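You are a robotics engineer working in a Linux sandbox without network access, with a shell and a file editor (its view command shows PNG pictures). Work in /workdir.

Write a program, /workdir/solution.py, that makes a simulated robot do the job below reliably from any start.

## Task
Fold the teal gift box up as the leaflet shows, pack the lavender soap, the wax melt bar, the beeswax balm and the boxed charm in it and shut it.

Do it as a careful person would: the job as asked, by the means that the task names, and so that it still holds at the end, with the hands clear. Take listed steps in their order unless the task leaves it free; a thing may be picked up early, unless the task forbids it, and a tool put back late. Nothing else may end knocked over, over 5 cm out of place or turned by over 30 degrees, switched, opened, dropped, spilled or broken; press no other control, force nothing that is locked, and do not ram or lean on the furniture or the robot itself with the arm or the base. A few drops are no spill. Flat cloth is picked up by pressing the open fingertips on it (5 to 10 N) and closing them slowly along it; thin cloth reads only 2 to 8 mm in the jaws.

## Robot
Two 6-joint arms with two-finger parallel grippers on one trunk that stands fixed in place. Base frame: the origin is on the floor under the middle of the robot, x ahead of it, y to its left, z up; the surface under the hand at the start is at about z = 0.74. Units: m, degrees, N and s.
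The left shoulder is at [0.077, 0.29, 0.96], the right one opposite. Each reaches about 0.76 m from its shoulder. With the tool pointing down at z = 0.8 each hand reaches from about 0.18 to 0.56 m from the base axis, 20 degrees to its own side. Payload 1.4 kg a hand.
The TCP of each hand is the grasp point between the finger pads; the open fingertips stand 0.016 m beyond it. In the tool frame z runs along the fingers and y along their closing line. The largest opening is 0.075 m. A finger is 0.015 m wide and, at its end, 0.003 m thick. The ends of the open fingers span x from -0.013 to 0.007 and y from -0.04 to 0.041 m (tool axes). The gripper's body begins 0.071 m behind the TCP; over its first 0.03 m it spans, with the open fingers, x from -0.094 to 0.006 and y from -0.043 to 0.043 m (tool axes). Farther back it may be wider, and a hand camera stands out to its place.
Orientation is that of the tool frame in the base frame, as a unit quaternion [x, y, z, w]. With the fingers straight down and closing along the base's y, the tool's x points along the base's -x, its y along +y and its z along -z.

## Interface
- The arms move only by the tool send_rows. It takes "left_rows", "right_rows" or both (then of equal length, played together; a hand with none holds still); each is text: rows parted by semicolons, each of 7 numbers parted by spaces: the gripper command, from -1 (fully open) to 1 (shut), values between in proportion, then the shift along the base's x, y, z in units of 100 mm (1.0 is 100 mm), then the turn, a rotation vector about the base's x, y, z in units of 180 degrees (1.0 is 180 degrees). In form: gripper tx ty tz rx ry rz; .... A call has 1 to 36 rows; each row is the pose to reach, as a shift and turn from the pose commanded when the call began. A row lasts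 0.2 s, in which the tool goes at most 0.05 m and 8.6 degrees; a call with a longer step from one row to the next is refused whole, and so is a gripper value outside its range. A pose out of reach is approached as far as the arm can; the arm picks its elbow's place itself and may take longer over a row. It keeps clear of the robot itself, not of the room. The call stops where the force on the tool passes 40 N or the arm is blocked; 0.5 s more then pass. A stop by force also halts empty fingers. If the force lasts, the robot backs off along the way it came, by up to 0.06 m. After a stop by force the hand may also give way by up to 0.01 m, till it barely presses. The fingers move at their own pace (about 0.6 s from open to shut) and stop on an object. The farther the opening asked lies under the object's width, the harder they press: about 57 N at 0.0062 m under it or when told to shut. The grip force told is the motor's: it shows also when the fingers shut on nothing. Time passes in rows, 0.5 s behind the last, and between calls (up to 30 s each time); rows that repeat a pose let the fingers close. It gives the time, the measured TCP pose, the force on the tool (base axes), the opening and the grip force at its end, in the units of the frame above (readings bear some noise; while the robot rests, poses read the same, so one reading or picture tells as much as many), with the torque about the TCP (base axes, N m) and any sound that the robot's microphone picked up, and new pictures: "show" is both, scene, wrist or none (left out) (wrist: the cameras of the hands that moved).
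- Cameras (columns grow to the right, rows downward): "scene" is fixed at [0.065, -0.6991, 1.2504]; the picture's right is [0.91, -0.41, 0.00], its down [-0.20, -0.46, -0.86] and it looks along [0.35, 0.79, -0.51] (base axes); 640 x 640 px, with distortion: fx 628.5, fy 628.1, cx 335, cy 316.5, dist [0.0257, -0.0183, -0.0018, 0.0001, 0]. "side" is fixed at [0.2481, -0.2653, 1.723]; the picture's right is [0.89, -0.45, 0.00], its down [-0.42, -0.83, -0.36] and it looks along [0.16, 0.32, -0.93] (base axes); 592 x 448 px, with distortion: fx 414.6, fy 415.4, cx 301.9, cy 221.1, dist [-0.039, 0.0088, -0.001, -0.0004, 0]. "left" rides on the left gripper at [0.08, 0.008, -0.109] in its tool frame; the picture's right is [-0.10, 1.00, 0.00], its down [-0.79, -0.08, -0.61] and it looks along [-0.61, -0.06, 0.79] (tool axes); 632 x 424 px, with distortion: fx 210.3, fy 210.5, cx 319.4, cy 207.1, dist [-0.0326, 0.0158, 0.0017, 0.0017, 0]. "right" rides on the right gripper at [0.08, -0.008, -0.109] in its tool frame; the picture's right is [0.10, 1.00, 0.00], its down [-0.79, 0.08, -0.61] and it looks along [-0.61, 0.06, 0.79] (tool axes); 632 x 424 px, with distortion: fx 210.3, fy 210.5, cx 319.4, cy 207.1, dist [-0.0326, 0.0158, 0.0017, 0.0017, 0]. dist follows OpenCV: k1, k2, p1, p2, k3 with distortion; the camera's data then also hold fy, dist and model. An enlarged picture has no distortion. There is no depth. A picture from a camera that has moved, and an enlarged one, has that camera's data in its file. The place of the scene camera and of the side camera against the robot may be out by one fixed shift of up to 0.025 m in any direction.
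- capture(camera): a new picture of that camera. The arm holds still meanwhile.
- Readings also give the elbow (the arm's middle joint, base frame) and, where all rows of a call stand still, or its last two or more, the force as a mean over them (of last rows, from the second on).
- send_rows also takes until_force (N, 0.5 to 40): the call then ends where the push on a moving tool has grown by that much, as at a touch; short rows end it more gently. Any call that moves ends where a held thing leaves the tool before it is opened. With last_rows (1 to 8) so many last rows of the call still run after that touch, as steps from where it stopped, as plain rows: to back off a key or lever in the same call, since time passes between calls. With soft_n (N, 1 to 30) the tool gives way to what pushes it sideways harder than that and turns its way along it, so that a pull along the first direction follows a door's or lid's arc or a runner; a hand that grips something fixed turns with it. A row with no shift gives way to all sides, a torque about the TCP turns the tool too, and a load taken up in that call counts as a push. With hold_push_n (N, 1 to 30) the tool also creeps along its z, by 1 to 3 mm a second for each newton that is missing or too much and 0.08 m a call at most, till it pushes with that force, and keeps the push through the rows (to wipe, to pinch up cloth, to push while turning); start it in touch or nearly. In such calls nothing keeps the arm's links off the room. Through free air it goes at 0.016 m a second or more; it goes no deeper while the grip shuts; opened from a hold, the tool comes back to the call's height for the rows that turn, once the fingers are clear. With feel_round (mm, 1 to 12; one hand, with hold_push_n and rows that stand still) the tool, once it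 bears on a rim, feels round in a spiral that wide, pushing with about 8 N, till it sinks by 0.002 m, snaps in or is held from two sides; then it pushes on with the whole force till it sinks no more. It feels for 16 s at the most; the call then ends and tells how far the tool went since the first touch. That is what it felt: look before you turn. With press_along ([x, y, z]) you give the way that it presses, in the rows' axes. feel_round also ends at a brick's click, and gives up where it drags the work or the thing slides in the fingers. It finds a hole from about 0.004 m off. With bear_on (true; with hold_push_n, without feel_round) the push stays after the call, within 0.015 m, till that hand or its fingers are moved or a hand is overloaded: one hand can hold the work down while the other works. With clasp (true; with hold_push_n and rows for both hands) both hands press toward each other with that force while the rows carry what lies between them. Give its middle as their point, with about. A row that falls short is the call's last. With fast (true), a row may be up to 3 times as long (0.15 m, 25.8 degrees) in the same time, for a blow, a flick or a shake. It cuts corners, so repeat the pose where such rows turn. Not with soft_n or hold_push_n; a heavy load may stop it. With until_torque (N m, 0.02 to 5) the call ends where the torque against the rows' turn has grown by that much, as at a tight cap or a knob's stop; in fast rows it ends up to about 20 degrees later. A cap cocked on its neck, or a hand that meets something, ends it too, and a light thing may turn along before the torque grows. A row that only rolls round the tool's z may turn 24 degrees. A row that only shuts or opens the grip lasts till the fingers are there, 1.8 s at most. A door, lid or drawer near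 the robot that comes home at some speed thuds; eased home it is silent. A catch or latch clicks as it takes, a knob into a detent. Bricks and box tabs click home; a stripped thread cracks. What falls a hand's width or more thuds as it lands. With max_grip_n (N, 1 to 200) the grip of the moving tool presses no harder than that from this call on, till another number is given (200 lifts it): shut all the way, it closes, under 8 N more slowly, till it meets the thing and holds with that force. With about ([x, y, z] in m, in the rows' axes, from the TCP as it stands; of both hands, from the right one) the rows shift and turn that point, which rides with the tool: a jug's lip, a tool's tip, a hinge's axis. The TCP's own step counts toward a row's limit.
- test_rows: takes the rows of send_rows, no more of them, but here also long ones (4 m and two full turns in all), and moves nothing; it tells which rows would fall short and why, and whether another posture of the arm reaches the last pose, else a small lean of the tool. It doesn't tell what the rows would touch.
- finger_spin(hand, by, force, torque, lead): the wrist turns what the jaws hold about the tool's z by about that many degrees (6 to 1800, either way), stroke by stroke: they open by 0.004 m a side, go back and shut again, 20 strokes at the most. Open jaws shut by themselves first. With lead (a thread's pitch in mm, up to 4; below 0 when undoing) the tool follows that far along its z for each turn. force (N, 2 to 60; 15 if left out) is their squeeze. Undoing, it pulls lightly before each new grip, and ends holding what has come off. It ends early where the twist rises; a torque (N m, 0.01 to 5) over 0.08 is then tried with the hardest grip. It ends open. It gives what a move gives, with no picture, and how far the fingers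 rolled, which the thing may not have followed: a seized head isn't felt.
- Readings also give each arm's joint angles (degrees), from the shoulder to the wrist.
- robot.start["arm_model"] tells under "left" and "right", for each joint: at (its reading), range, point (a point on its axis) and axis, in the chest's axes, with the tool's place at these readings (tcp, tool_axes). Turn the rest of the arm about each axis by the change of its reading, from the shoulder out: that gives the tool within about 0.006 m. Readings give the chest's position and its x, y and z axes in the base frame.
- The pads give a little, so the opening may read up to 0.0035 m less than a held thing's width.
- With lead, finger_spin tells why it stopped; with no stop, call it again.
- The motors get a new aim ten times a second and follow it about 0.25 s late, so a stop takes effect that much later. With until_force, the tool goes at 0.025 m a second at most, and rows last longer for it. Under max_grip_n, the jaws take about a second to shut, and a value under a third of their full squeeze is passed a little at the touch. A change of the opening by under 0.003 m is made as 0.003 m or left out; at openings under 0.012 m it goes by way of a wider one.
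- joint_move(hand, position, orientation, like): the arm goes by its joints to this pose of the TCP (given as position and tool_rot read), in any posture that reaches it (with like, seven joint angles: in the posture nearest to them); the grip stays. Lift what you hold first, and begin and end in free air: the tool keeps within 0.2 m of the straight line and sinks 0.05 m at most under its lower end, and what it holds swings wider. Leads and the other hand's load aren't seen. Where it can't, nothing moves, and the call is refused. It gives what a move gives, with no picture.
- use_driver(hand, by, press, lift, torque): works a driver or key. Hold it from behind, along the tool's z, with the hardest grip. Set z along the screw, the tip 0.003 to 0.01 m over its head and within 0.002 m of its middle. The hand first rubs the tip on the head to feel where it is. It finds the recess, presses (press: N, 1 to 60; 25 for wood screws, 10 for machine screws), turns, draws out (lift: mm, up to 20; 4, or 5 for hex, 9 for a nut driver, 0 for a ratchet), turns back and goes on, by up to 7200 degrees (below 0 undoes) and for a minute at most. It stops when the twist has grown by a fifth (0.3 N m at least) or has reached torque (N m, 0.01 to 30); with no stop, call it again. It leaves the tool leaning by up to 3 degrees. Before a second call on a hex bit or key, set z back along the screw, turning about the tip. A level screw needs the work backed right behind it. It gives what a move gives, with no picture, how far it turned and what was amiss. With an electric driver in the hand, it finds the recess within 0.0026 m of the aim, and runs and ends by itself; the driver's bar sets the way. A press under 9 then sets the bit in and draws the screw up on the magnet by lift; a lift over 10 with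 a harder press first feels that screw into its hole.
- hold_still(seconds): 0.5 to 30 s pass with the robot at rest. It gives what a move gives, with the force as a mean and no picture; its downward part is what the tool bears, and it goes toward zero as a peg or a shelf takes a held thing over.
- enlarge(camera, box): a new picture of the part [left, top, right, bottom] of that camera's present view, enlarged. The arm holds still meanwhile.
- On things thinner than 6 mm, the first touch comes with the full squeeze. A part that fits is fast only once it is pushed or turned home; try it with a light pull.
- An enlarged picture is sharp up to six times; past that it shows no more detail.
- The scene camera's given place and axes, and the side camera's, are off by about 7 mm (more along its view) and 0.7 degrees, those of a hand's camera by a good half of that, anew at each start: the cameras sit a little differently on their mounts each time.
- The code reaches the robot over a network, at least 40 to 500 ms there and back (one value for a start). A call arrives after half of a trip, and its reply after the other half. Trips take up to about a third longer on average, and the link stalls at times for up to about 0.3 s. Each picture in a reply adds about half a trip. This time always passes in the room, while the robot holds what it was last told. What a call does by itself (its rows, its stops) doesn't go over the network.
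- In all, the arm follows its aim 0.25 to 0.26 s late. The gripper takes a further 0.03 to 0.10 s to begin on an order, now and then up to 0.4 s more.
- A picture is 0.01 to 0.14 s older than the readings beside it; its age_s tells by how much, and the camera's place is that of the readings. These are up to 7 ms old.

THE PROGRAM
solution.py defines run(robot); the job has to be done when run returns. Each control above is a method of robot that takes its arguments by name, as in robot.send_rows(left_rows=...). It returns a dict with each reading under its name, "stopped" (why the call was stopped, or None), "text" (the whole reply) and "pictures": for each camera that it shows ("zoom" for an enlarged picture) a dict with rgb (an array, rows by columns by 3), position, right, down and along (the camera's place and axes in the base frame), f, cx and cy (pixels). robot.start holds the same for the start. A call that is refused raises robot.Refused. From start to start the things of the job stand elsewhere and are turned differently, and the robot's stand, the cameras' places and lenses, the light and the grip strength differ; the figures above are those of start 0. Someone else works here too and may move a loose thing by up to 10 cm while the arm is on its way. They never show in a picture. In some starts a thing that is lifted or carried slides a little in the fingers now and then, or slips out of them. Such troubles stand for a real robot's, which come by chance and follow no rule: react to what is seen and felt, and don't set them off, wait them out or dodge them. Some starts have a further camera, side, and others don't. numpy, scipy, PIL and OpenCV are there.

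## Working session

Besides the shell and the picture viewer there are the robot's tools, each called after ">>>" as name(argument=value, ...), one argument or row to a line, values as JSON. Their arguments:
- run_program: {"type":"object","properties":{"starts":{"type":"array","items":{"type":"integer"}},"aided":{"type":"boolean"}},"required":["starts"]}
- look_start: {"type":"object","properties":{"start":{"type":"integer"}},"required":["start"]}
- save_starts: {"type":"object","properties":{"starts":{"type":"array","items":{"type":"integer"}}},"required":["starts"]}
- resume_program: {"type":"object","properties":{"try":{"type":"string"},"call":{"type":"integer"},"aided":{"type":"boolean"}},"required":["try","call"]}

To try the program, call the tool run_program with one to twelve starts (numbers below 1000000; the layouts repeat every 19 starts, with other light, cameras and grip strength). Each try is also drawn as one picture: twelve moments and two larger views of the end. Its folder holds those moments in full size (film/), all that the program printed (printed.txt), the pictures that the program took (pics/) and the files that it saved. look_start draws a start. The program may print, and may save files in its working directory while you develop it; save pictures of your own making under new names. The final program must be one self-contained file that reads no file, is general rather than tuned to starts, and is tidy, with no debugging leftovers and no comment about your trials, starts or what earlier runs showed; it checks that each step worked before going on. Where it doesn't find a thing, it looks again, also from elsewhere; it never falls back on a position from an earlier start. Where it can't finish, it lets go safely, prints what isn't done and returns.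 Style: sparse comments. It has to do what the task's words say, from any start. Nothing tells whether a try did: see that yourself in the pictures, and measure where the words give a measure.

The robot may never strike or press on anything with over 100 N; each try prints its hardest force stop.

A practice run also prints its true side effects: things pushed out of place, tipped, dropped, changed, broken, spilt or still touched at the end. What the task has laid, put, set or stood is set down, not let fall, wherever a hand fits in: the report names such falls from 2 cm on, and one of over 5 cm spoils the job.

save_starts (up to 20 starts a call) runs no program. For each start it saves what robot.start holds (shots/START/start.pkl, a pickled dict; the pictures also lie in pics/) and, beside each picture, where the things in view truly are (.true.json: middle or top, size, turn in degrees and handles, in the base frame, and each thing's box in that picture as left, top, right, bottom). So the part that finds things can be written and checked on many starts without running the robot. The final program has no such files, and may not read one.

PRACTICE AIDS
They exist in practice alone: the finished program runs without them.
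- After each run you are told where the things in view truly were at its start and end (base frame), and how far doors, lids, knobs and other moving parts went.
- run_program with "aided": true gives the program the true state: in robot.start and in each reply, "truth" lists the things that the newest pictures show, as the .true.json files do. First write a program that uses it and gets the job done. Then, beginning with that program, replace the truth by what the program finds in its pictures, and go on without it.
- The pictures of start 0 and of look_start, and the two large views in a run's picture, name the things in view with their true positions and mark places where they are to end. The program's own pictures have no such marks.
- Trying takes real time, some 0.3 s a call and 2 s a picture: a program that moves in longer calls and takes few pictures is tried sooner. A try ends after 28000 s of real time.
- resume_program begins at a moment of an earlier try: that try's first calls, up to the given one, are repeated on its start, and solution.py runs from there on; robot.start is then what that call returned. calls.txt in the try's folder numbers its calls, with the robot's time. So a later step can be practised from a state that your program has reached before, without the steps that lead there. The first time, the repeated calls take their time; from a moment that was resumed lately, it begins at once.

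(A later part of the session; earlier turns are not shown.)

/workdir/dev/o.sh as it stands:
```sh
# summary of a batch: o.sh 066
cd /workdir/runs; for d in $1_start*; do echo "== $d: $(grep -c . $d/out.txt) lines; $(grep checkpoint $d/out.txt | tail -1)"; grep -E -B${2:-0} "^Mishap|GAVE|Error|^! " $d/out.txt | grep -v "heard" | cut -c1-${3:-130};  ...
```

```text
truly, parts that move: teal gift box left back ear turns from 90 (shut) to 0 (open) degrees: 0 at the start, -76.1 to 154.9 on the way, 89.4 at the end; teal gift box right side turns from 90 (shut) to 0 (open) degrees: 0 at the start, 0 to 160.1 on the way, 90.2 at the end; teal gift box left side turns from 90 (shut) to 0 (open) degrees: 0 at the start, 0 to 160 on the way, 90.2 at the end; teal gift box right back ear turns from 90 (shut) to 0 (open) degrees: 0 at the start, -76.5 to 156.2 on the way, 89.4 at the end; teal gift box back wall turns from 90 (shut) to 0 (open) degrees: -0 at the start, -1 to 90.6 on the way, 87.3 at the end; teal gift box left lid wing turns from 90 (shut) to 0 (open) degrees: 0 at the start, 0 to 172 on the way, 101 at the end; teal gift box right front ear turns from 90 (shut) to 0 (open) degrees: -0 at the start, -76.6 to 139.1 on the way, 89.6 at the end; teal gift box lid turns from 90 (shut) to 0 (open) degrees: -0 at the start, -1 to 92.8 on the way, 92.8 at the end

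start 22: the program ran to its end; ended at 1322 s after 634 calls; force stops 1, the hardest at 40 N; side effects: none; picture: runs/068_start22/film.png
truly, at the start (base frame, m): teal gift box middle [0.512, 0.178, 0.741], turned 81.0 degrees; lavender soap middle [0.413, 0.386, 0.749], turned 7.0 degrees; teal gift box inside top [0.51, 0.178, 0.743], turned 81.0 degrees; wax melt bar middle [0.531, 0.382, 0.748], turned -126.0 degrees; beeswax balm middle [0.708, 0.029, 0.749], turned 81.0 degrees; boxed charm middle [0.396, -0.087, 0.748], turned -54.0 degrees; teal gift box lid middle [0.321, 0.207, 0.741], turned to -0.0 degrees (shut 90.0, open 0.0); teal gift box right lid wing middle [0.334, 0.31, 0.741], turned to 0.0 degrees (shut 90.0, open 0.0); teal gift box lid flap middle [0.233, 0.22, 0.741], turned to -0.0 degrees (shut 90.0, open 0.0); teal gift box back wall middle [0.414, 0.193, 0.741], turned to -0.0 degrees (shut 90.0, open 0.0); teal gift box right back ear middle [0.432, 0.306, 0.741], turned to 0.0 degrees (shut 90.0, open 0.0); teal gift box left lid wing middle [0.303, 0.105, 0.741], turned to 0.0 degrees (shut 90.0, open 0.0); teal gift box left back ear middle [0.398, 0.08, 0.741], turned to 0.0 degrees (shut 90.0, open 0.0); teal gift box right side middle [0.529, 0.291, 0.741], turned to 0.0 degrees (shut 90.0, open 0.0); teal gift box left side middle [0.495, 0.065, 0.741], turned to 0.0 degrees (shut 90.0, open 0.0); teal gift box front wall middle [0.61, 0.163, 0.741], turned to -0.0 degrees (shut 90.0, open 0.0)
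truly, at the end (base frame, m): teal gift box middle [0.38, 0.022, 0.741], turned -180.0 degrees; boxed charm middle [0.336, 0.052, 0.751], turned 0.0 degrees; teal gift box wall top middle [0.379, 0.095, 0.787], turned to 80.1 degrees (shut 90.0, open 0.0); teal gift box front wall middle [0.379, 0.098, 0.764], turned to 89.5 degrees (shut 90.0, open 0.0); teal gift box inner wall middle [0.379, 0.091, 0.766], turned to 98.9 degrees (shut 90.0, open 0.0); teal gift box lid flap middle [0.379, 0.087, 0.768], turned to 86.8 degrees (shut 90.0, open 0.0); teal gift box left front ear middle [0.442, 0.095, 0.764], turned to 89.6 degrees (shut 90.0, open 0.0); teal gift box back wall middle [0.38, -0.056, 0.764], turned to 87.2 degrees (shut 90.0, open 0.0); teal gift box lid middle [0.38, 0.015, 0.786], turned to 92.7 degrees (shut 90.0, open 0.0); teal gift box right side middle [0.289, 0.021, 0.764], turned to 91.7 degrees (shut 90.0, open 0.0); teal gift box right lid wing middle [0.296, 0.017, 0.77], turned to 100.6 degrees (shut 90.0, open 0.0); teal gift box left side middle [0.471, 0.022, 0.764], turned to 89.9 degrees (shut 90.0, open 0.0)
truly, parts that move: teal gift box lid turns from 90 (shut) to 0 (open) degrees: -0 at the start, -1 to 92.7 on the way, 92.7 at the end; teal gift box right lid wing turns from 90 (shut) to 0 (open) degrees: 0 at the start, 0 to 172 on the way, 100.6 at the end; teal gift box lid flap turns from 90 (shut) to 0 (open) degrees: -0 at the start, -0 to 108.1 on the way, 86.8 at the end; teal gift box back wall turns from 90 (shut) to 0 (open) degrees: -0 at the start, -1.5 to 90.6 on the way, 87.2 at the end; teal gift box right back ear turns from 90 (shut) to 0 (open) degrees: 0 at the start, -74.2 to 155.8 on the way, 89.5 at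 the end; teal gift box left lid wing turns from 90 (shut) to 0 (open) degrees: 0 at the start, 0 to 172 on the way, 100.8 at the end; teal gift box left back ear turns from 90 (shut) to 0 (open) degrees: 0 at the start, -73.9 to 146.4 on the way, 89.4 at the end; teal gift box right side turns from 90 (shut) to 0 (open) degrees: 0 at the start, 0 to 159.4 on the way, 91.7 at the end

start 24: the program ran to its end; ended at 1402 s after 702 calls; force stops 2, the hardest at 40 N; side effects: none; picture: runs/068_start24/film.png
truly, at the start (base frame, m): teal gift box middle [0.455, 0.135, 0.741], turned 160.0 degrees; lavender soap middle [0.278, 0.155, 0.749], turned 156.0 degrees; teal gift box inside top [0.454, 0.134, 0.743], turned 160.0 degrees; wax melt bar middle [0.326, 0.434, 0.748], turned -28.0 degrees; beeswax balm middle [0.262, -0.348, 0.749], turned -55.0 degrees; boxed charm middle [0.308, -0.193, 0.748], turned 180.0 degrees; teal gift box right side middle [0.347, 0.174, 0.741], turned to 0.0 degrees (shut 90.0, open 0.0); teal gift box right front ear middle [0.382, 0.27, 0.741], turned to -0.0 degrees (shut 90.0, open 0.0); teal gift box right back ear middle [0.314, 0.081, 0.741], turned to 0.0 degrees (shut 90.0, open 0.0); teal gift box right lid wing middle [0.29, -0.014, 0.741], turned to 0.0 degrees (shut 90.0, open 0.0); teal gift box front wall middle [0.489, 0.229, 0.741], turned to -0.0 degrees (shut 90.0, open 0.0); teal gift box lid flap middle [0.358, -0.131, 0.741], turned to 0.0 degrees (shut 90.0, open 0.0); teal gift box wall top middle [0.497, 0.253, 0.741], turned to -0.0 degrees (shut 90.0, open 0.0); teal gift box lid middle [0.389, -0.046, 0.741], turned to 0.0 degrees (shut 90.0, open 0.0); teal gift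 box back wall middle [0.421, 0.042, 0.741], turned to -0.0 degrees (shut 90.0, open 0.0); teal gift box inner wall middle [0.506, 0.277, 0.741], turned to 0.0 degrees (shut 90.0, open 0.0)
truly, at the end (base frame, m): teal gift box middle [0.385, 0.019, 0.741], turned -179.0 degrees; teal gift box inside top [0.385, 0.017, 0.743], turned -179.0 degrees; teal gift box wall top middle [0.384, 0.092, 0.787], turned to 79.7 degrees (shut 90.0, open 0.0); teal gift box right front ear middle [0.321, 0.092, 0.764], turned to 89.6 degrees (shut 90.0, open 0.0); teal gift box front wall middle [0.384, 0.095, 0.764], turned to 89.5 degrees (shut 90.0, open 0.0); teal gift box inner wall middle [0.384, 0.088, 0.766], turned to 99.3 degrees (shut 90.0, open 0.0); teal gift box lid flap middle [0.384, 0.084, 0.768], turned to 86.8 degrees (shut 90.0, open 0.0); teal gift box right back ear middle [0.319, -0.055, 0.764], turned to 89.5 degrees (shut 90.0, open 0.0); teal gift box back wall middle [0.386, -0.059, 0.764], turned to 87.2 degrees (shut 90.0, open 0.0); teal gift box lid middle [0.385, 0.012, 0.787], turned to 92.7 degrees (shut 90.0, open 0.0); teal gift box left back ear middle [0.452, -0.054, 0.764], turned to 89.5 degrees (shut 90.0, open 0.0); teal gift box right side middle [0.293, 0.018, 0.764], turned to 89.1 degrees (shut 90.0, open 0.0); teal gift box right lid wing middle [0.301, 0.014, 0.77], turned to 99.9 degrees (shut 90.0, open 0.0); teal gift box left lid wing middle [0.469, 0.015, 0.77], turned to 100.1 degrees (shut 90.0, open 0.0); teal gift box left side middle [0.477, 0.019, 0.764], turned to 89.1 degrees (shut 90.0, open 0.0)
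truly, parts that move: teal gift box right side turns from 90 (shut) to 0 (open) degrees: 0 at the start, 0 to 159.5 on the way, 89.1 at the end; teal gift box right front ear turns from 90 (shut) to 0 (open) degrees: -0 at the start, -74.8 to 140.8 on the way, 89.6 at the end; teal gift box right back ear turns from 90 (shut) to 0 (open) degrees: 0 at the start, -74.8 to 138.9 on the way, 89.5 at the end; teal gift box right lid wing turns from 90 (shut) to 0 (open) degrees: 0 at the start, 0 to 172 on the way, 99.9 at the end; teal gift box front wall turns from 90 (shut) to 0 (open) degrees: -0 at the start, -0 to 90.6 on the way, 89.5 at the end; teal gift box lid flap turns from 90 (shut) to 0 (open) degrees: 0 at the start, 0 to 110.7 on the way, 86.8 at the end; teal gift box wall top turns from 90 (shut) to 0 (open) degrees: -0 at the start, -0 to 97.2 on the way, 79.7 at the end; teal gift box lid turns from 90 (shut) to 0 (open) degrees: 0 at the start, -1.7 to 92.7 on the way, 92.7 at the end

start 25: the program ran to its end; ended at 1537 s after 766 calls; force stops 0; side effects: none; picture: runs/068_start25/film.png
truly, at the start (base frame, m): teal gift box middle [0.386, -0.015, 0.741], turned -100.0 degrees; lavender soap middle [0.34, 0.211, 0.749], turned -44.0 degrees; teal gift box inside top [0.388, -0.015, 0.743], turned -100.0 degrees; wax melt bar middle [0.445, 0.23, 0.748], turned -3.0 degrees; beeswax balm middle [0.358, -0.214, 0.749], turned -13.0 degrees; boxed charm middle [0.567, -0.224, 0.748], turned -34.0 degrees; teal gift box left front ear middle [0.305, 0.115, 0.741], turned to -0.0 degrees (shut 90.0, open 0.0)
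truly, at the end (base frame, m): teal gift box middle [0.382, 0.018, 0.741], turned -178.0 degrees; lavender soap middle [0.323, 0.362, 0.749], turned 0.0 degrees; teal gift box inside top [0.382, 0.016, 0.743], turned -178.0 degrees; wax melt bar middle [0.475, 0.315, 0.748], turned 0.0 degrees; beeswax balm middle [0.525, -0.418, 0.749], turned -13.0 degrees; boxed charm middle [0.325, -0.415, 0.748], turned 1.0 degrees; teal gift box lid flap middle [0.39, -0.232, 0.835], turned to 39.3 degrees (shut 90.0, open 0.0); teal gift box right lid wing middle [0.302, -0.161, 0.797], turned to 95.0 degrees (shut 90.0, open 0.0); teal gift box lid middle [0.388, -0.165, 0.781], turned to 28.4 degrees (shut 90.0, open 0.0); teal gift box left lid wing middle [0.473, -0.156, 0.797], turned to 96.3 degrees (shut 90.0, open 0.0); teal gift box wall top middle [0.38, 0.092, 0.787], turned to 81.0 degrees (shut 90.0, open 0.0); teal gift box right front ear middle [0.316, 0.089, 0.765], turned to 89.9 degrees (shut 90.0, open 0.0); teal gift box front wall middle [0.38, 0.095, 0.764], turned to 89.4 degrees (shut 90.0, open 0.0); teal gift box inner wall middle [0.38, 0.088, 0.765], turned to 98.0 degrees (shut 90.0, open 0.0); teal gift box right back ear middle [0.317, -0.064, 0.765], turned to 73.9 degrees (shut 90.0, open 0.0); teal gift box back wall middle [0.385, -0.081, 0.743], turned to 2.8 degrees (shut 90.0, open 0.0)
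truly, parts that move: teal gift box left front ear turns from 90 (shut) to 0 (open) degrees: -0 at the start, -74.9 to 134 on the way, 89.9 at the end; teal gift box left side turns from 90 (shut) to 0 (open) degrees: 0 at the start, 0 to 159.5 on the way, 88.6 at the end; teal gift box front wall turns from 90 (shut) to 0 (open) degrees: -0 at the start, -0 to 90.6 on the way, 89.4 at the end; teal gift box wall top turns from 90 (shut) to 0 (open) degrees: -0 at the start, -0 to 96.7 on the way, 81 at the end; teal gift box inner wall turns from 90 (shut) to 0 (open) degrees: -0 at the start, -0 to 106.4 on the way, 98 at the end; teal gift box left back ear turns from 90 (shut) to 0 (open) degrees: 0 at the start, -74.8 to 133.1 on the way, 75 at the end; teal gift box back wall turns from 90 (shut) to 0 (open) degrees: -0 at the start, -1 to 19.2 on the way, 2.8 at the end; teal gift box right front ear turns from 90 (shut) to 0 (open) degrees: -0 at the start, -75.7 to 139.5 on the way, 89.9 at the end

start 29: the program ran to its end; ended at 1309 s after 626 calls; force stops 0; side effects: none; picture: runs/068_start29/film.png
truly, at the start (base frame, m): teal gift box middle [0.395, -0.013, 0.741], turned -127.0 degrees; lavender soap middle [0.383, 0.273, 0.749], turned -148.0 degrees; teal gift box inside top [0.397, -0.014, 0.743], turned -127.0 degrees; wax melt bar middle [0.566, 0.121, 0.748], turned 25.0 degrees; beeswax balm middle [0.548, -0.384, 0.749], turned 138.0 degrees; boxed charm middle [0.321, -0.274, 0.748], turned -143.0 degrees; teal gift box right back ear middle [0.407, -0.163, 0.741], turned to 0.0 degrees (shut 90.0, open 0.0); teal gift box right side middle [0.327, -0.105, 0.741], turned to 0.0 degrees (shut 90.0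, open 0.0); teal gift box right lid wing middle [0.491, -0.213, 0.741], turned to 0.0 degrees (shut 90.0, open 0.0); teal gift box inner wall middle [0.274, 0.077, 0.741], turned to 0.0 degrees (shut 90.0, open 0.0); teal gift box wall top middle [0.295, 0.062, 0.741], turned to -0.0 degrees (shut 90.0, open 0.0); teal gift box right front ear middle [0.246, -0.044, 0.741], turned to -0.0 degrees (shut 90.0, open 0.0); teal gift box back wall middle [0.475, -0.072, 0.741], turned to -0.0 degrees (shut 90.0, open 0.0); teal gift box front wall middle [0.315, 0.046, 0.741], turned to -0.0 degrees (shut 90.0, open 0.0); teal gift box left front ear middle [0.381, 0.139, 0.741], turned to -0.0 degrees (shut 90.0, open 0.0); teal gift box lid middle [0.55, -0.128, 0.741], turned to 0.0 degrees (shut 90.0, open 0.0)
truly, at the end (base frame, m): teal gift box middle [0.382, 0.02, 0.741], turned 177.0 degrees; teal gift box inside top [0.382, 0.018, 0.743], turned 177.0 degrees; teal gift box wall top middle [0.386, 0.093, 0.787], turned to 82.2 degrees (shut 90.0, open 0.0); teal gift box front wall middle [0.386, 0.097, 0.764], turned to 89.4 degrees (shut 90.0, open 0.0); teal gift box inner wall middle [0.385, 0.09, 0.765], turned to 96.8 degrees (shut 90.0, open 0.0); teal gift box lid flap middle [0.385, 0.085, 0.768], turned to 86.6 degrees (shut 90.0, open 0.0); teal gift box back wall middle [0.379, -0.058, 0.764], turned to 87.2 degrees (shut 90.0, open 0.0); teal gift box right back ear middle [0.313, -0.05, 0.763], turned to 89.5 degrees (shut 90.0, open 0.0); teal gift box right side middle [0.291, 0.024, 0.764], turned to 91.5 degrees (shut 90.0, open 0.0); teal gift box left back ear middle [0.445, -0.057, 0.764], turned to 89.3 degrees (shut 90.0, open 0.0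); teal gift box right lid wing middle [0.298, 0.02, 0.769], turned to 100.5 degrees (shut 90.0, open 0.0); teal gift box lid middle [0.382, 0.013, 0.786], turned to 92.9 degrees (shut 90.0, open 0.0); teal gift box left lid wing middle [0.466, 0.012, 0.769], turned to 100.3 degrees (shut 90.0, open 0.0); teal gift box left side middle [0.474, 0.016, 0.764], turned to 89.2 degrees (shut 90.0, open 0.0)
truly, parts that move: teal gift box right back ear turns from 90 (shut) to 0 (open) degrees: 0 at the start, -75.1 to 153.7 on the way, 89.5 at the end; teal gift box right side turns from 90 (shut) to 0 (open) degrees: 0 at the start, 0 to 159.6 on the way, 91.5 at the end; teal gift box right lid wing turns from 90 (shut) to 0 (open) degrees: 0 at the start, 0 to 172 on the way, 100.5 at the end; teal gift box inner wall turns from 90 (shut) to 0 (open) degrees: 0 at the start, 0 to 103.1 on the way, 96.8 at the end; teal gift box wall top turns from 90 (shut) to 0 (open) degrees: -0 at the start, -0 to 97.6 on the way, 82.2 at the end; teal gift box right front ear turns from 90 (shut) to 0 (open) degrees: -0 at the start, -75.1 to 145.1 on the way, 89.6 at the end; teal gift box back wall turns from 90 (shut) to 0 (open) degrees: -0 at the start, -1.7 to 90.6 on the way, 87.2 at the end; teal gift box front wall turns from 90 (shut) to 0 (open) degrees: -0 at the start, -0 to 90.6 on the way, 89.4 at the end

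start 31: the program ran to its end; ended at 2087 s after 933 calls; force stops 0; side effects: none; picture: runs/068_start31/film.png
truly, at the start (base frame, m): teal gift box middle [0.451, 0.06, 0.741], turned 68.0 degrees; lavender soap middle [0.318, 0.307, 0.749], turned 5.0 degrees; teal gift box inside top [0.449, 0.061, 0.743], turned 68.0 degrees; wax melt bar middle [0.65, 0.221, 0.748], turned 50.0 degrees; beeswax balm middle [0.53, -0.179, 0.749], turned 113.0 degrees; boxed charm middle [0.385, -0.249, 0.748], turned -9.0 degrees; teal gift box left back ear middle [0.317, -0.009, 0.741], turned to 0.0 degrees (shut 90.0, open 0.0); teal gift box left side middle [0.408, -0.046, 0.741], turned to 0.0 degrees (shut 90.0, open 0.0); teal gift box lid middle [0.271, 0.132, 0.741], turned to -0.0 degrees (shut 90.0, open 0.0); teal gift box back wall middle [0.359, 0.097, 0.741], turned to -0.0 degrees (shut 90.0, open 0.0); teal gift box right lid wing middle [0.307, 0.23, 0.741], turned to 0.0 degrees (shut 90.0, open 0.0); teal gift box left lid wing middle [0.23, 0.037, 0.741], turned to 0.0 degrees (shut 90.0, open 0.0); teal gift box lid flap middle [0.188, 0.166, 0.741], turned to -0.0 degrees (shut 90.0, open 0.0); teal gift box left front ear middle [0.503, -0.083, 0.741], turned to -0.0 degrees (shut 90.0, open 0.0); teal gift box right back ear middle [0.402, 0.203, 0.741], turned to 0.0 degrees (shut 90.0, open 0.0); teal gift box right side middle [0.493, 0.166, 0.741], turned to 0.0 degrees (shut 90.0, open 0.0)
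truly, at the end (base frame, m): teal gift box middle [0.383, 0.02, 0.741], turned 179.0 degrees; lavender soap middle [0.346, -0.013, 0.752], turned 0.0 degrees; teal gift box inside top [0.383, 0.019, 0.743], turned 179.0 degrees; wax melt bar middle [0.413, 0.051, 0.751], turned -1.0 degrees; beeswax balm middle [0.421, -0.013, 0.752], turned 112.0 degrees; boxed charm middle [0.346, 0.053, 0.751], turned 7.0 degrees; teal gift box lid flap middle [0.382, -0.098, 0.924], turned to 55.3 degrees (shut 90.0, open 0.0); teal gift box lid middle [0.382, -0.101, 0.841], turned to 43.1 degrees (shut 90.0, open 0.0); teal gift box right lid wing middle [0.299, -0.084, 0.846], turned to 101.2 degrees (shut 90.0, open 0.0); teal gift box wall top middle [0.384, 0.094, 0.787], turned to 82.9 degrees (shut 90.0, open 0.0); teal gift box right front ear middle [0.321, 0.094, 0.764], turned to 89.6 degrees (shut 90.0, open 0.0); teal gift box front wall middle [0.384, 0.097, 0.764], turned to 89.4 degrees (shut 90.0, open 0.0); teal gift box inner wall middle [0.384, 0.09, 0.765], turned to 96.1 degrees (shut 90.0, open 0.0); teal gift box left lid wing middle [0.466, -0.086, 0.846], turned to 100.4 degrees (shut 90.0, open 0.0); teal gift box left front ear middle [0.446, 0.093, 0.763], turned to 89.6 degrees (shut 90.0, open 0.0); teal gift box back wall middle [0.382, -0.074, 0.756], turned to 39.0 degrees (shut 90.0, open 0.0)
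truly, parts that move: teal gift box left back ear turns from 90 (shut) to 0 (open) degrees: 0 at the start, -74.5 to 154 on the way, 89.4 at the end; teal gift box left side turns from 90 (shut) to 0 (open) degrees: 0 at the start, 0 to 159.4 on the way, 91.7 at the end; teal gift box lid turns from 90 (shut) to 0 (open) degrees: -0 at the start, -2.7 to 91.3 on the way, 43.1 at the end; teal gift box back wall turns from 90 (shut) to 0 (open) degrees: -0 at the start, -1.7 to 90.6 on the way, 39 at the end; teal gift box right lid wing turns from 90 (shut) to 0 (open) degrees: 0 at the start, 0 to 172 on the way, 101.2 at the end; teal gift box left lid wing turns from 90 (shut) to 0 (open) degrees: 0 at the start, 0 to 172 on the way, 100.4 at the end; teal gift box lid flap turns from 90 (shut) to 0 (open) degrees: -0 at the start, -0 to 121.6 on the way, 55.3 at the end; teal gift box left front ear turns from 90 (shut) to 0 (open) degrees: -0 at the start, -74.6 to 142.1 on the way, 89.6 at the end

start 32: the program ran to its end; ended at 396 s after 270 calls; force stops 0; side effects: none; picture: runs/068_start32/film.png
truly, at the start (base frame, m): teal gift box middle [0.313, -0.028, 0.741], turned -66.0 degrees; lavender soap middle [0.403, 0.256, 0.749], turned -150.0 degrees; teal gift box inside top [0.315, -0.027, 0.743], turned -66.0 degrees; wax melt bar middle [0.209, 0.185, 0.748], turned -75.0 degrees; beeswax balm middle [0.231, -0.285, 0.749], turned 94.0 degrees; boxed charm middle [0.389, -0.203, 0.748], turned 86.0 degrees; teal gift box right side middle [0.36, -0.132, 0.741], turned to 0.0 degrees (shut 90.0, open 0.0); teal gift box right front ear middle [0.268, -0.174, 0.741], turned to -0.0 degrees (shut 90.0, open 0.0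); teal gift box front wall middle [0.223, -0.069, 0.741], turned to -0.0 degrees (shut 90.0, open 0.0); teal gift box left back ear middle [0.356, 0.117, 0.741], turned to 0.0 degrees (shut 90.0, open 0.0); teal gift box wall top middle [0.199, -0.08, 0.741], turned to -0.0 degrees (shut 90.0, open 0.0); teal gift box left side middle [0.266, 0.076, 0.741], turned to 0.0 degrees (shut 90.0, open 0.0); teal gift box inner wall middle [0.176, -0.09, 0.741], turned to 0.0 degrees (shut 90.0, open 0.0); teal gift box right back ear middle [0.45, -0.091, 0.741], turned to 0.0 degrees (shut 90.0, open 0.0); teal gift box left lid wing middle [0.448, 0.148, 0.741], turned to 0.0 degrees (shut 90.0, open 0.0); teal gift box back wall middle [0.403, 0.013, 0.741], turned to -0.0 degrees (shut 90.0, open 0.0)
truly, at the end (base frame, m): teal gift box middle [0.313, -0.028, 0.741], turned -66.0 degrees; lavender soap middle [0.479, 0.315, 0.749], turned 178.0 degrees; teal gift box inside top [0.315, -0.027, 0.743], turned -66.0 degrees; wax melt bar middle [0.209, 0.185, 0.748], turned -75.0 degrees; beeswax balm middle [0.231, -0.285, 0.749], turned 94.0 degrees; boxed charm middle [0.389, -0.203, 0.748], turned 86.0 degrees; teal gift box right front ear middle [0.268, -0.174, 0.741], turned to -0.0 degrees (shut 90.0, open 0.0); teal gift box right side middle [0.36, -0.132, 0.741], turned to 0.0 degrees (shut 90.0, open 0.0); teal gift box left back ear middle [0.356, 0.117, 0.741], turned to 0.0 degrees (shut 90.0, open 0.0); teal gift box left lid wing middle [0.448, 0.148, 0.741], turned to 0.0 degrees (shut 90.0, open 0.0); teal gift box right back ear middle [0.45, -0.091, 0.741], turned to 0.0 degrees (shut 90.0, open 0.0); teal gift box left side middle [0.266,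 0.076, 0.741], turned to 0.0 degrees (shut 90.0, open 0.0); teal gift box front wall middle [0.223, -0.069, 0.741], turned to -0.0 degrees (shut 90.0, open 0.0); teal gift box wall top middle [0.199, -0.08, 0.741], turned to -0.0 degrees (shut 90.0, open 0.0); teal gift box inner wall middle [0.176, -0.09, 0.741], turned to 0.0 degrees (shut 90.0, open 0.0); teal gift box lid middle [0.489, 0.052, 0.741], turned to 0.0 degrees (shut 90.0, open 0.0)
truly, parts that move: teal gift box right side turns from 90 (shut) to 0 (open) degrees: 0 at the start, 0 to 0 on the way, 0 at the end; teal gift box right front ear turns from 90 (shut) to 0 (open) degrees: -0 at the start, -0 to -0 on the way, -0 at the end; teal gift box front wall turns from 90 (shut) to 0 (open) degrees: -0 at the start, -0 to -0 on the way, -0 at the end; teal gift box left back ear turns from 90 (shut) to 0 (open) degrees: 0 at the start, 0 to 0 on the way, 0 at the end; teal gift box wall top turns from 90 (shut) to 0 (open) degrees: -0 at the start, -0 to -0 on the way, -0 at the end; teal gift box left side turns from 90 (shut) to 0 (open) degrees: 0 at the start, 0 to 0 on the way, 0 at the end; teal gift box inner wall turns from 90 (shut) to 0 (open) degrees: 0 at the start, 0 to 0 on the way, 0 at the end; teal gift box right back ear turns from 90 (shut) to 0 (open) degrees: 0 at the start, 0 to 0 on the way, 0 at the end

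start 34: the program ran to its end; ended at 1352 s after 684 calls; force stops 0; side effects: none; picture: runs/068_start34/film.png
truly, at the start (base frame, m): teal gift box middle [0.397, 0.058, 0.741], turned -101.0 degrees; lavender soap middle [0.335, 0.296, 0.749], turned 76.0 degrees; teal gift box inside top [0.399, 0.058, 0.743], turned -101.0 degrees; wax melt bar middle [0.584, 0.235, 0.748], turned -92.0 degrees; beeswax balm middle [0.302, -0.153, 0.749], turned -6.0 degrees; boxed charm middle [0.344, -0.28, 0.748], turned -56.0 degrees; teal gift box left front ear middle [0.318, 0.19, 0.741], turned to 0.0 degrees (shut 90.0, open 0.0); teal gift box right front ear middle [0.276, -0.034, 0.741], turned to 0.0 degrees (shut 90.0, open 0.0); teal gift box wall top middle [0.274, 0.082, 0.741], turned to 0.0 degrees (shut 90.0, open 0.0); teal gift box inner wall middle [0.249, 0.087, 0.741], turned to 0.0 degrees (shut 90.0, open 0.0); teal gift box front wall middle [0.299, 0.077, 0.741], turned to 0.0 degrees (shut 90.0, open 0.0); teal gift box left side middle [0.418, 0.171, 0.741], turned to -0.0 degrees (shut 90.0, open 0.0); teal gift box right side middle [0.376, -0.054, 0.741], turned to -0.0 degrees (shut 90.0, open 0.0); teal gift box right back ear middle [0.472, -0.072, 0.741], turned to 0.0 degrees (shut 90.0, open 0.0); teal gift box left back ear middle [0.515, 0.152, 0.741], turned to 0.0 degrees (shut 90.0, open 0.0); teal gift box back wall middle [0.495, 0.04, 0.741], turned to 0.0 degrees (shut 90.0, open 0.0)
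truly, at the end (base frame, m): teal gift box middle [0.385, 0.01, 0.741], turned 177.0 degrees; lavender soap middle [0.335, 0.296, 0.749], turned 76.0 degrees; teal gift box inside top [0.385, 0.009, 0.743], turned 177.0 degrees; wax melt bar middle [0.584, 0.235, 0.748], turned -92.0 degrees; beeswax balm middle [0.523, -0.422, 0.749], turned 18.0 degrees; boxed charm middle [0.322, -0.419, 0.748], turned 0.0 degrees; teal gift box lid flap middle [0.37, -0.272, 0.742], turned to 0.1 degrees (shut 90.0, open 0.0); teal gift box right lid wing middle [0.291, -0.181, 0.758], turned to 101.0 degrees (shut 90.0, open 0.0); teal gift box lid middle [0.375, -0.183, 0.742], turned to 0.0 degrees (shut 90.0, open 0.0); teal gift box left lid wing middle [0.458, -0.19, 0.758], turned to 100.8 degrees (shut 90.0, open 0.0); teal gift box wall top middle [0.391, 0.128, 0.75], turned to 155.4 degrees (shut 90.0, open 0.0); teal gift box front wall middle [0.39, 0.109, 0.745], turned to 9.4 degrees (shut 90.0, open 0.0); teal gift box inner wall middle [0.39, 0.103, 0.749], turned to 18.9 degrees (shut 90.0, open 0.0); teal gift box right front ear middle [0.319, 0.075, 0.768], turned to 116.0 degrees (shut 90.0, open 0.0); teal gift box back wall middle [0.38, -0.089, 0.741], turned to -0.0 degrees (shut 90.0, open 0.0); teal gift box right back ear middle [0.311, -0.062, 0.768], turned to 83.1 degrees (shut 90.0, open 0.0)
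truly, parts that move: teal gift box left front ear turns from 90 (shut) to 0 (open) degrees: 0 at the start, -75.6 to 134.6 on the way, 74.5 at the end; teal gift box right front ear turns from 90 (shut) to 0 (open) degrees: 0 at the start, -73 to 138.4 on the way, 116 at the end; teal gift box wall top turns from 90 (shut) to 0 (open) degrees: 0 at the start, 0 to 155.4 on the way, 155.4 at the end; teal gift box inner wall turns from 90 (shut) to 0 (open) degrees: 0 at the start, 0 to 24.2 on the way, 18.9 at the end; teal gift box front wall turns from 90 (shut) to 0 (open) degrees: 0 at the start, 0 to 89.1 on the way, 9.4 at the end; teal gift box left side turns from 90 (shut) to 0 (open) degrees: -0 at the start, -0 to 159.8 on the way, 55.3 at the end; teal gift box right side turns from 90 (shut) to 0 (open) degrees: -0 at the start, -0 to 159 on the way, 81 at the end; teal gift box right back ear turns from 90 (shut) to 0 (open) degrees: 0 at the start, -73 to 146.5 on the way, 83.1 at the end

start 35: the program ran to its end; ended at 1301 s after 686 calls; force stops 0; side effects: none; picture: runs/068_start35/film.png
truly, at the start (base frame, m): teal gift box middle [0.451, 0.058, 0.741], turned -82.0 degrees; lavender soap middle [0.328, 0.288, 0.749], turned -68.0 degrees; teal gift box inside top [0.452, 0.058, 0.743], turned -82.0 degrees; wax melt bar middle [0.422, 0.271, 0.748], turned 2.0 degrees; beeswax balm middle [0.467, -0.134, 0.749], turned 49.0 degrees; boxed charm middle [0.282, -0.126, 0.748], turned -81.0 degrees; teal gift box right front ear middle [0.366, -0.069, 0.741], turned to -0.0 degrees (shut 90.0, open 0.0); teal gift box inner wall middle [0.301, 0.037, 0.741], turned to 0.0 degrees (shut 90.0, open 0.0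); teal gift box wall top middle [0.327, 0.04, 0.741], turned to -0.0 degrees (shut 90.0, open 0.0); teal gift box front wall middle [0.352, 0.044, 0.741], turned to -0.0 degrees (shut 90.0, open 0.0); teal gift box left front ear middle [0.334, 0.156, 0.741], turned to -0.0 degrees (shut 90.0, open 0.0); teal gift box right side middle [0.467, -0.055, 0.741], turned to 0.0 degrees (shut 90.0, open 0.0); teal gift box left side middle [0.435, 0.171, 0.741], turned to 0.0 degrees (shut 90.0, open 0.0); teal gift box left back ear middle [0.532, 0.184, 0.741], turned to 0.0 degrees (shut 90.0, open 0.0); teal gift box right back ear middle [0.564, -0.041, 0.741], turned to 0.0 degrees (shut 90.0, open 0.0); teal gift box back wall middle [0.549, 0.072, 0.741], turned to -0.0 degrees (shut 90.0, open 0.0)
truly, at the end (base frame, m): teal gift box middle [0.384, 0.022, 0.741], turned -179.0 degrees; teal gift box inside top [0.384, 0.02, 0.743], turned -179.0 degrees; beeswax balm middle [0.424, -0.004, 0.752], turned 51.0 degrees; teal gift box wall top middle [0.383, 0.096, 0.787], turned to 80.4 degrees (shut 90.0, open 0.0); teal gift box right front ear middle [0.32, 0.095, 0.764], turned to 89.6 degrees (shut 90.0, open 0.0); teal gift box front wall middle [0.383, 0.099, 0.764], turned to 89.4 degrees (shut 90.0, open 0.0); teal gift box inner wall middle [0.383, 0.092, 0.766], turned to 98.6 degrees (shut 90.0, open 0.0); teal gift box lid flap middle [0.383, 0.087, 0.769], turned to 86.8 degrees (shut 90.0, open 0.0); teal gift box right back ear middle [0.318, -0.052, 0.764], turned to 89.4 degrees (shut 90.0, open 0.0); teal gift box back wall middle [0.384, -0.056, 0.764], turned to 87.2 degrees (shut 90.0, open 0.0); teal gift box lid middle [0.384, 0.015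, 0.787], turned to 92.7 degrees (shut 90.0, open 0.0); teal gift box right side middle [0.292, 0.021, 0.764], turned to 90.2 degrees (shut 90.0, open 0.0); teal gift box right lid wing middle [0.299, 0.017, 0.77], turned to 99.3 degrees (shut 90.0, open 0.0); teal gift box left side middle [0.475, 0.023, 0.764], turned to 90.2 degrees (shut 90.0, open 0.0)
truly, parts that move: teal gift box right front ear turns from 90 (shut) to 0 (open) degrees: -0 at the start, -73.6 to 137.2 on the way, 89.6 at the end; teal gift box inner wall turns from 90 (shut) to 0 (open) degrees: 0 at the start, 0 to 107.2 on the way, 98.6 at the end; teal gift box wall top turns from 90 (shut) to 0 (open) degrees: -0 at the start, -0 to 97.4 on the way, 80.4 at the end; teal gift box front wall turns from 90 (shut) to 0 (open) degrees: -0 at the start, -0 to 90.6 on the way, 89.4 at the end; teal gift box left front ear turns from 90 (shut) to 0 (open) degrees: -0 at the start, -74.5 to 139.3 on the way, 89.6 at the end; teal gift box right side turns from 90 (shut) to 0 (open) degrees: 0 at the start, 0 to 159.2 on the way, 90.2 at the end; teal gift box left side turns from 90 (shut) to 0 (open) degrees: 0 at the start, 0 to 159.4 on the way, 90.2 at the end; teal gift box left back ear turns from 90 (shut) to 0 (open) degrees: 0 at the start, -74.4 to 167.5 on the way, 89.4 at the end

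start 37: the program ran to its end; ended at 1132 s after 582 calls; force stops 0; side effects: none; picture: runs/068_start37/film.png
truly, at the start (base frame, m): teal gift box middle [0.355, -0.111, 0.741], turned -101.0 degrees; lavender soap middle [0.336, 0.12, 0.749], turned 60.0 degrees; teal gift box inside top [0.357, -0.112, 0.743], turned -101.0 degrees; wax melt bar middle [0.526, 0.078, 0.748], turned -99.0 degrees; beeswax balm middle [0.238, -0.351, 0.749], turned -151.0 degrees; boxed charm middle [0.493, -0.354, 0.748], turned 60.0 degrees; teal gift box right side middle [0.333, -0.223, 0.741], turned to 0.0 degrees (shut 90.0, open 0.0); teal gift box right back ear middle [0.43, -0.242, 0.741], turned to 0.0 degrees (shut 90.0, open 0.0); teal gift box left front ear middle [0.277, 0.02, 0.741], turned to -0.0 degrees (shut 90.0, open 0.0); teal gift box left side middle [0.377, 0.001, 0.741], turned to 0.0 degrees (shut 90.0, open 0.0); teal gift box right front ear middle [0.233, -0.203, 0.741], turned to -0.0 degrees (shut 90.0, open 0.0); teal gift box front wall middle [0.257, -0.092, 0.741], turned to -0.0 degrees (shut 90.0, open 0.0); teal gift box wall top middle [0.232, -0.087, 0.741], turned to -0.0 degrees (shut 90.0, open 0.0); teal gift box inner wall middle [0.207, -0.082, 0.741], turned to 0.0 degrees (shut 90.0, open 0.0); teal gift box right lid wing middle [0.527, -0.251, 0.741], turned to 0.0 degrees (shut 90.0, open 0.0); teal gift box back wall middle [0.452, -0.131, 0.741], turned to -0.0 degrees (shut 90.0, open 0.0)
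truly, at the end (base frame, m): teal gift box middle [0.386, 0.027, 0.741], turned -180.0 degrees; teal gift box wall top middle [0.386, 0.101, 0.787], turned to 81.9 degrees (shut 90.0, open 0.0); teal gift box right front ear middle [0.323, 0.1, 0.764], turned to 89.6 degrees (shut 90.0, open 0.0); teal gift box front wall middle [0.386, 0.104, 0.764], turned to 89.4 degrees (shut 90.0, open 0.0); teal gift box inner wall middle [0.386, 0.097, 0.765], turned to 97.1 degrees (shut 90.0, open 0.0); teal gift box lid flap middle [0.386, 0.092, 0.768], turned to 86.8 degrees (shut 90.0, open 0.0); teal gift box right back ear middle [0.321, -0.047, 0.764], turned to 89.4 degrees (shut 90.0, open 0.0); teal gift box back wall middle [0.387, -0.051, 0.764], turned to 87.2 degrees (shut 90.0, open 0.0); teal gift box lid middle [0.386, 0.02, 0.786], turned to 92.7 degrees (shut 90.0, open 0.0); teal gift box left back ear middle [0.453, -0.046, 0.764], turned to 89.4 degrees (shut 90.0, open 0.0); teal gift box right side middle [0.295, 0.026, 0.764], turned to 90.3 degrees (shut 90.0, open 0.0); teal gift box right lid wing middle [0.302, 0.022, 0.77], turned to 100.2 degrees (shut 90.0, open 0.0); teal gift box left lid wing middle [0.47, 0.024, 0.77], turned to 101.0 degrees (shut 90.0, open 0.0); teal gift box left side middle [0.478, 0.028, 0.764], turned to 90.3 degrees (shut 90.0, open 0.0)
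truly, parts that move: teal gift box right side turns from 90 (shut) to 0 (open) degrees: 0 at the start, 0 to 158.5 on the way, 90.3 at the end; teal gift box right back ear turns from 90 (shut) to 0 (open) degrees: 0 at the start, -71.6 to 154.4 on the way, 89.4 at the end; teal gift box left front ear turns from 90 (shut) to 0 (open) degrees: -0 at the start, -72.8 to 144.4 on the way, 89.6 at the end; teal gift box left side turns from 90 (shut) to 0 (open) degrees: 0 at the start, 0 to 158.9 on the way, 90.3 at the end; teal gift box right front ear turns from 90 (shut) to 0 (open) degrees: -0 at the start, -71.6 to 140.8 on the way, 89.6 at the end; teal gift box front wall turns from 90 (shut) to 0 (open) degrees: -0 at the start, -0 to 90.6 on the way, 89.4 at the end; teal gift box wall top turns from 90 (shut) to 0 (open) degrees: -0 at the start, -0 to 96.8 on the way, 81.9 at the end; teal gift box inner wall turns from 90 (shut) to 0 (open) degrees: 0 at the start, 0 to 110.1 on the way, 97.1 at the end
```

```bash
cd /workdir; sh dev/o.sh 068 0 110 | grep -v '^--' | grep -v "^Mishap: stopped" | uniq -c | cut -c1-170
```

```text
      1 == 068_start19: 195 lines; checkpoint shut_lid call 566 t 1083.6
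      1 568 end [0.382, 0.027, 0.741] 177.0 0 fwl=89 wtp=82 iwl=96 bwl=87 ld=92 lfp=86 lse=90 rse=90 rfer=89 rber=89 rlwg=100
      1 == 068_start20: 204 lines; checkpoint shut_lid call 572 t 1157.5
      1 ! 468 stopped in row 4 (right hand): the held thing left the tool; the commanded pose is now the 
      1 574 end [0.382, 0.023, 0.741] 180.0 0 fwl=89 wtp=81 iwl=97 bwl=87 ld=92 lfp=86 lse=89 rse=90 rfer=89 rber=89 rlwg=100
      1 == 068_start21: 226 lines; checkpoint shut_lid call 626 t 1298.6
      1 Mishap: the finger has slipped off the card
      1 628 end [0.378, 0.034, 0.741] 179.0 0 fwl=89 wtp=80 iwl=98 bwl=87 ld=92 lfp=86 lse=90 lfer=89 lber=89 rse=90 rfer=89 rber=89 rlwg=101
      1 == 068_start22: 225 lines; checkpoint shut_lid call 632 t 1291.7
      1 ! 435 stopped in row 2 (right hand): the force on the tool passed its limit at 40 N (the reading 
      1 634 end [0.38, 0.022, 0.741] -180.0 0 fwl=89 wtp=80 iwl=98 bwl=87 ld=92 lfp=86 lse=89 lfer=89 rse=91 rlwg=100
      1 == 068_start24: 264 lines; checkpoint shut_lid call 700 t 1372.2
      1 ! 130 stopped in row 4 (right hand): the force on the tool passed its limit at 40 N (the reading 
      1 ! 160 stopped in row 4 (right hand): the force on the tool passed its limit at 40 N (the reading 
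      1 702 end [0.385, 0.019, 0.741] -179.0 0 fwl=89 wtp=79 iwl=99 bwl=87 ld=92 lfp=86 lse=89 lber=89 llwg=100 rse=89 rfer=89 rber=89 rlwg=99
      1 == 068_start25: 288 lines; checkpoint fold_flap call 433 t 795.2
      8 Mishap: the back wall has not stayed folded
      1 GAVE UP raise_back
      1 766 end [0.382, 0.018, 0.741] -178.0 0 fwl=89 wtp=81 iwl=98 bwl=2 ld=28 lfp=39 llwg=96 rfer=89 rber=73 rlwg=95
      1 == 068_start29: 225 lines; checkpoint shut_lid call 624 t 1277.2
      1 ! 64 stopped in row 9 (left hand): the held thing left the tool; the commanded pose is now the  
      1 626 end [0.382, 0.02, 0.741] 177.0 0 fwl=89 wtp=82 iwl=96 bwl=87 ld=92 lfp=86 lse=89 lber=89 llwg=100 rse=91 rber=89 rlwg=100
      1 == 068_start31: 349 lines; checkpoint pack call 635 t 1371.2
      1 Mishap: the boxed charm is not seen
      2 Mishap: the lid has sprung open
      6 Mishap: no hand can fold the back wall
      1 GAVE UP shut_lid
      1 933 end [0.383, 0.02, 0.741] 179.0 0 fwl=89 wtp=82 iwl=96 bwl=39 ld=43 lfp=55 lfer=89 llwg=100 rfer=89 rlwg=101
      1 == 068_start32: 183 lines; checkpoint survey call 34 t 50.9
      1 ! 56  ["left hand out of reach, approached as far as the arm can: row 11 (row 11: the arm would meet the robot
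      1 Mishap: a hand fell short
      1 ! 84  ["left hand out of reach, approached as far as the arm can: row 8 (row 8: the arm would meet the robot's
      1 Mishap: a hand fell short
      1 ! 112  ["left hand out of reach, approached as far as the arm can: row 8 (row 8: the arm would meet the robot'
      1 Mishap: a hand fell short
      1 ! 140  ["left hand out of reach, approached as far as the arm can: row 8 (row 8: the arm would meet the robot'
      1 Mishap: a hand fell short
      1 ! 168  ["left hand out of reach, approached as far as the arm can: row 8 (row 8: the arm would meet the robot'
      1 Mishap: a hand fell short
      1 ! 196  ["left hand out of reach, approached as far as the arm can: row 8 (row 8: the arm would meet the robot'
      1 Mishap: a hand fell short
      1 ! 224  ["left hand out of reach, approached as far as the arm can: row 8 (row 8: the arm would meet the robot'
      1 Mishap: a hand fell short
      1 ! 252  ["left hand out of reach, approached as far as the arm can: row 8 (row 8: the arm would meet the robot'
      1 Mishap: a hand fell short
      1 GAVE UP clear_table
      1 262 end [0.313, -0.028, 0.741] -66.0 0 
      1 == 068_start34: 268 lines; checkpoint fold_wings call 332 t 624.9
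      1 Mishap: the inner wall does not go down
      1 Mishap: the box is not seen where it should be
      3 Mishap: the front wall has not stayed folded
      1 ! 589  ['left hand out of reach, approached as far as the arm can: row 11 (row 11: the arm would meet the othe
      1 Mishap: a hand fell short
      2 Mishap: the front wall has not stayed folded
      1 GAVE UP fold_front
      1 683 end [0.385, 0.01, 0.741] 177.0 0 fwl=9 wtp=155 iwl=18 llwg=100 rfer=116 rber=83 rlwg=101
      1 == 068_start35: 249 lines; checkpoint shut_lid call 684 t 1271.2
      1 Mishap: the finger has slipped off the card
      1 Mishap: the right lid wing has not stayed folded
      1 686 end [0.384, 0.022, 0.741] -179.0 0 fwl=89 wtp=80 iwl=98 bwl=87 ld=92 lfp=86 lse=90 rse=90 rfer=89 rber=89 rlwg=99
      1 == 068_start37: 207 lines; checkpoint shut_lid call 579 t 1101.4
      1 ! 493  ["right hand out of reach, approached as far as the arm can: row 3 (row 3: the arm would meet the robot
      1 Mishap: a hand fell short
      1 581 end [0.386, 0.027, 0.741] -180.0 0 fwl=89 wtp=81 iwl=97 bwl=87 ld=92 lfp=86 lse=90 lber=89 llwg=101 rse=90 rfer=89 rber=89 rlwg=100
```

```bash
cd /workdir; grep -A22 "checkpoint survey" runs/068_start32/out.txt | grep -v " look " | cut -c1-200; echo ---25; grep -A60 "checkpoint fold_front" runs/068_start25/out.txt | grep -vE " look . [0-9/]+  $" | cut -c1-150 | head -48
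```

```text
checkpoint survey call 34 t 50.9
36   sight wax melt bar 0.8 [-7. -1.  0.]
36   sight lavender soap 0.9 [-8.  1.  0.]
36   sight boxed charm 0.82 [-6.  2.  0.]
36   sight beeswax balm 0.45 [-35. 467.  86.]
38   sight beeswax balm 0.8 [-2. -5. 86.]
38 shift lavender soap left Carry 0.99 [0.48 0.32 0.74]
40   sight lavender soap 0.91 [-5.  1.  0.]
45   gripped 0.0437
48   held 0.83 [ 5.5   0.52 -0.03  0.01 -0.    1.24]
55   sight lavender soap 0.93 [-4.  5.  1.]
55 shift wax melt bar left Draw 0.18 [0.26 0.28 0.74]
! 56  ["left hand out of reach, approached as far as the arm can: row 11 (row 11: the arm would meet the robot's body; short by 0.019 m and 4.0 degrees)"]
Mishap: a hand fell short
57 mishap [0.313, -0.028, 0.741] -66.0 0 
---25
checkpoint fold_front call 394 t 721.5
pry lid flap right 1.0 (0, -1, 8) pin 0.89 22 [0. 0.] [-0.09 -0.06 -0.99]
397  look l 106/110 [-1  3  0] 
401  look r 218/224 [1 5 0] 
409   rolled 0.0492 [ -1.8 -14.4  30.4]
410   rolled 0.0355 [  0.2 -14.9  27.8]
414  look r 193/197 [1 4 0] lfp=15/12
lid flap right 1.0 (0, -1, 8) pin 0.82 17 [195.  -0.] [ 0.14 -0.31 -0.94]
418  look l 263/290 [-1  2  1] 
422  look r 175/177 [2 1 0] 
433  look r 250/254 [0 2 0] lfp=60/61
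checkpoint fold_flap call 433 t 795.2
back right 1.0 (0, -1, 8) pin 0.91 14 [0. 0.] [-0.06 -0.22 -0.97]
435  look l 271/300 [1 5 0] 
439  look r 63/70 [6 9 0] 
441   grip 0.0026
451  look l 309/344 [-2  6 -1] bwl=1/2
Mishap: the back wall has not stayed folded
452 mishap [0.38, 0.018, 0.741] -179.0 0 fwl=89 wtp=80 iwl=98 bwl=2 lse=88 lfer=89 lber=75 rse=88 rfer=89 rber=73
469  look l 411/425 [3 1 0] bwl=3/2 ld=1/3 lfp=58/61
469  look l 262/263 [2 2 0] bwl=3/2 ld=2/3 lfp=59/61
469  look r 483/504 [3 3 0] bwl=3/2 ld=2/3 lfp=60/61
469  look r 194/198 [4 3 0] bwl=-1/2 ld=6/3 lfp=60/61
471  look l 412/438 [3 4 0] bwl=2 ld=3/3 lfp=59/61
474  look r 345/389 [3 3 0] bwl=-0/2 ld=5/3 lfp=58/61
475 studied 6 bwl=0/2 ld=5/3 lfp=58/61
back right 1.0 (0, -1, 8) pin 0.91 14 [-0.  0.] [-0.05 -0.22 -0.97]
477  look l 260/289 [ 1  4 -1] 
481  look r 69/71 [ 3  5 -1] 
483   grip 0.0026
493  look l 262/308 [-3  6  0] bwl=14/3
Mishap: the back wall has not stayed folded
494 mishap [0.38, 0.017, 0.741] -180.0 0 
511  look l 429/445 [3 1 0] bwl=8/3 ld=17/24 lfp=53/46
511  look l 274/275 [2 3 0] bwl=7/3 ld=18/24 lfp=53/46
511  look r 478/504 [3 4 0] bwl=5/3 ld=22/24 lfp=47/46
511  look r 53/57 [3 3 0] bwl=5/3 ld=23/24 lfp=43/46
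513  look l 423/446 [2 4 0] bwl=4 ld=22/24 lfp=56/46
516  look r 347/385 [2 4 0] bwl=2/3 ld=25/24 lfp=44/46
517 studied 6 bwl=2/3 ld=24/24 lfp=44/46
back right 0.87 (0, -1, 22) pin 0.79 14 [0. 0.] [-0.05 -0.17 -0.98]
519  look l 149/160 [1 3 0] 
523  look r 288/304 [4 5 0] 
525   grip 0.0026
535  look l 140/159 [-1  4 -1] bwl=14/3
Mishap: the back wall has not stayed folded
536 mishap [0.381, 0.013, 0.741] -178.0 0 
553  look l 421/436 [3 1 0] bwl=3/3 ld=25/26 lfp=48/48
```

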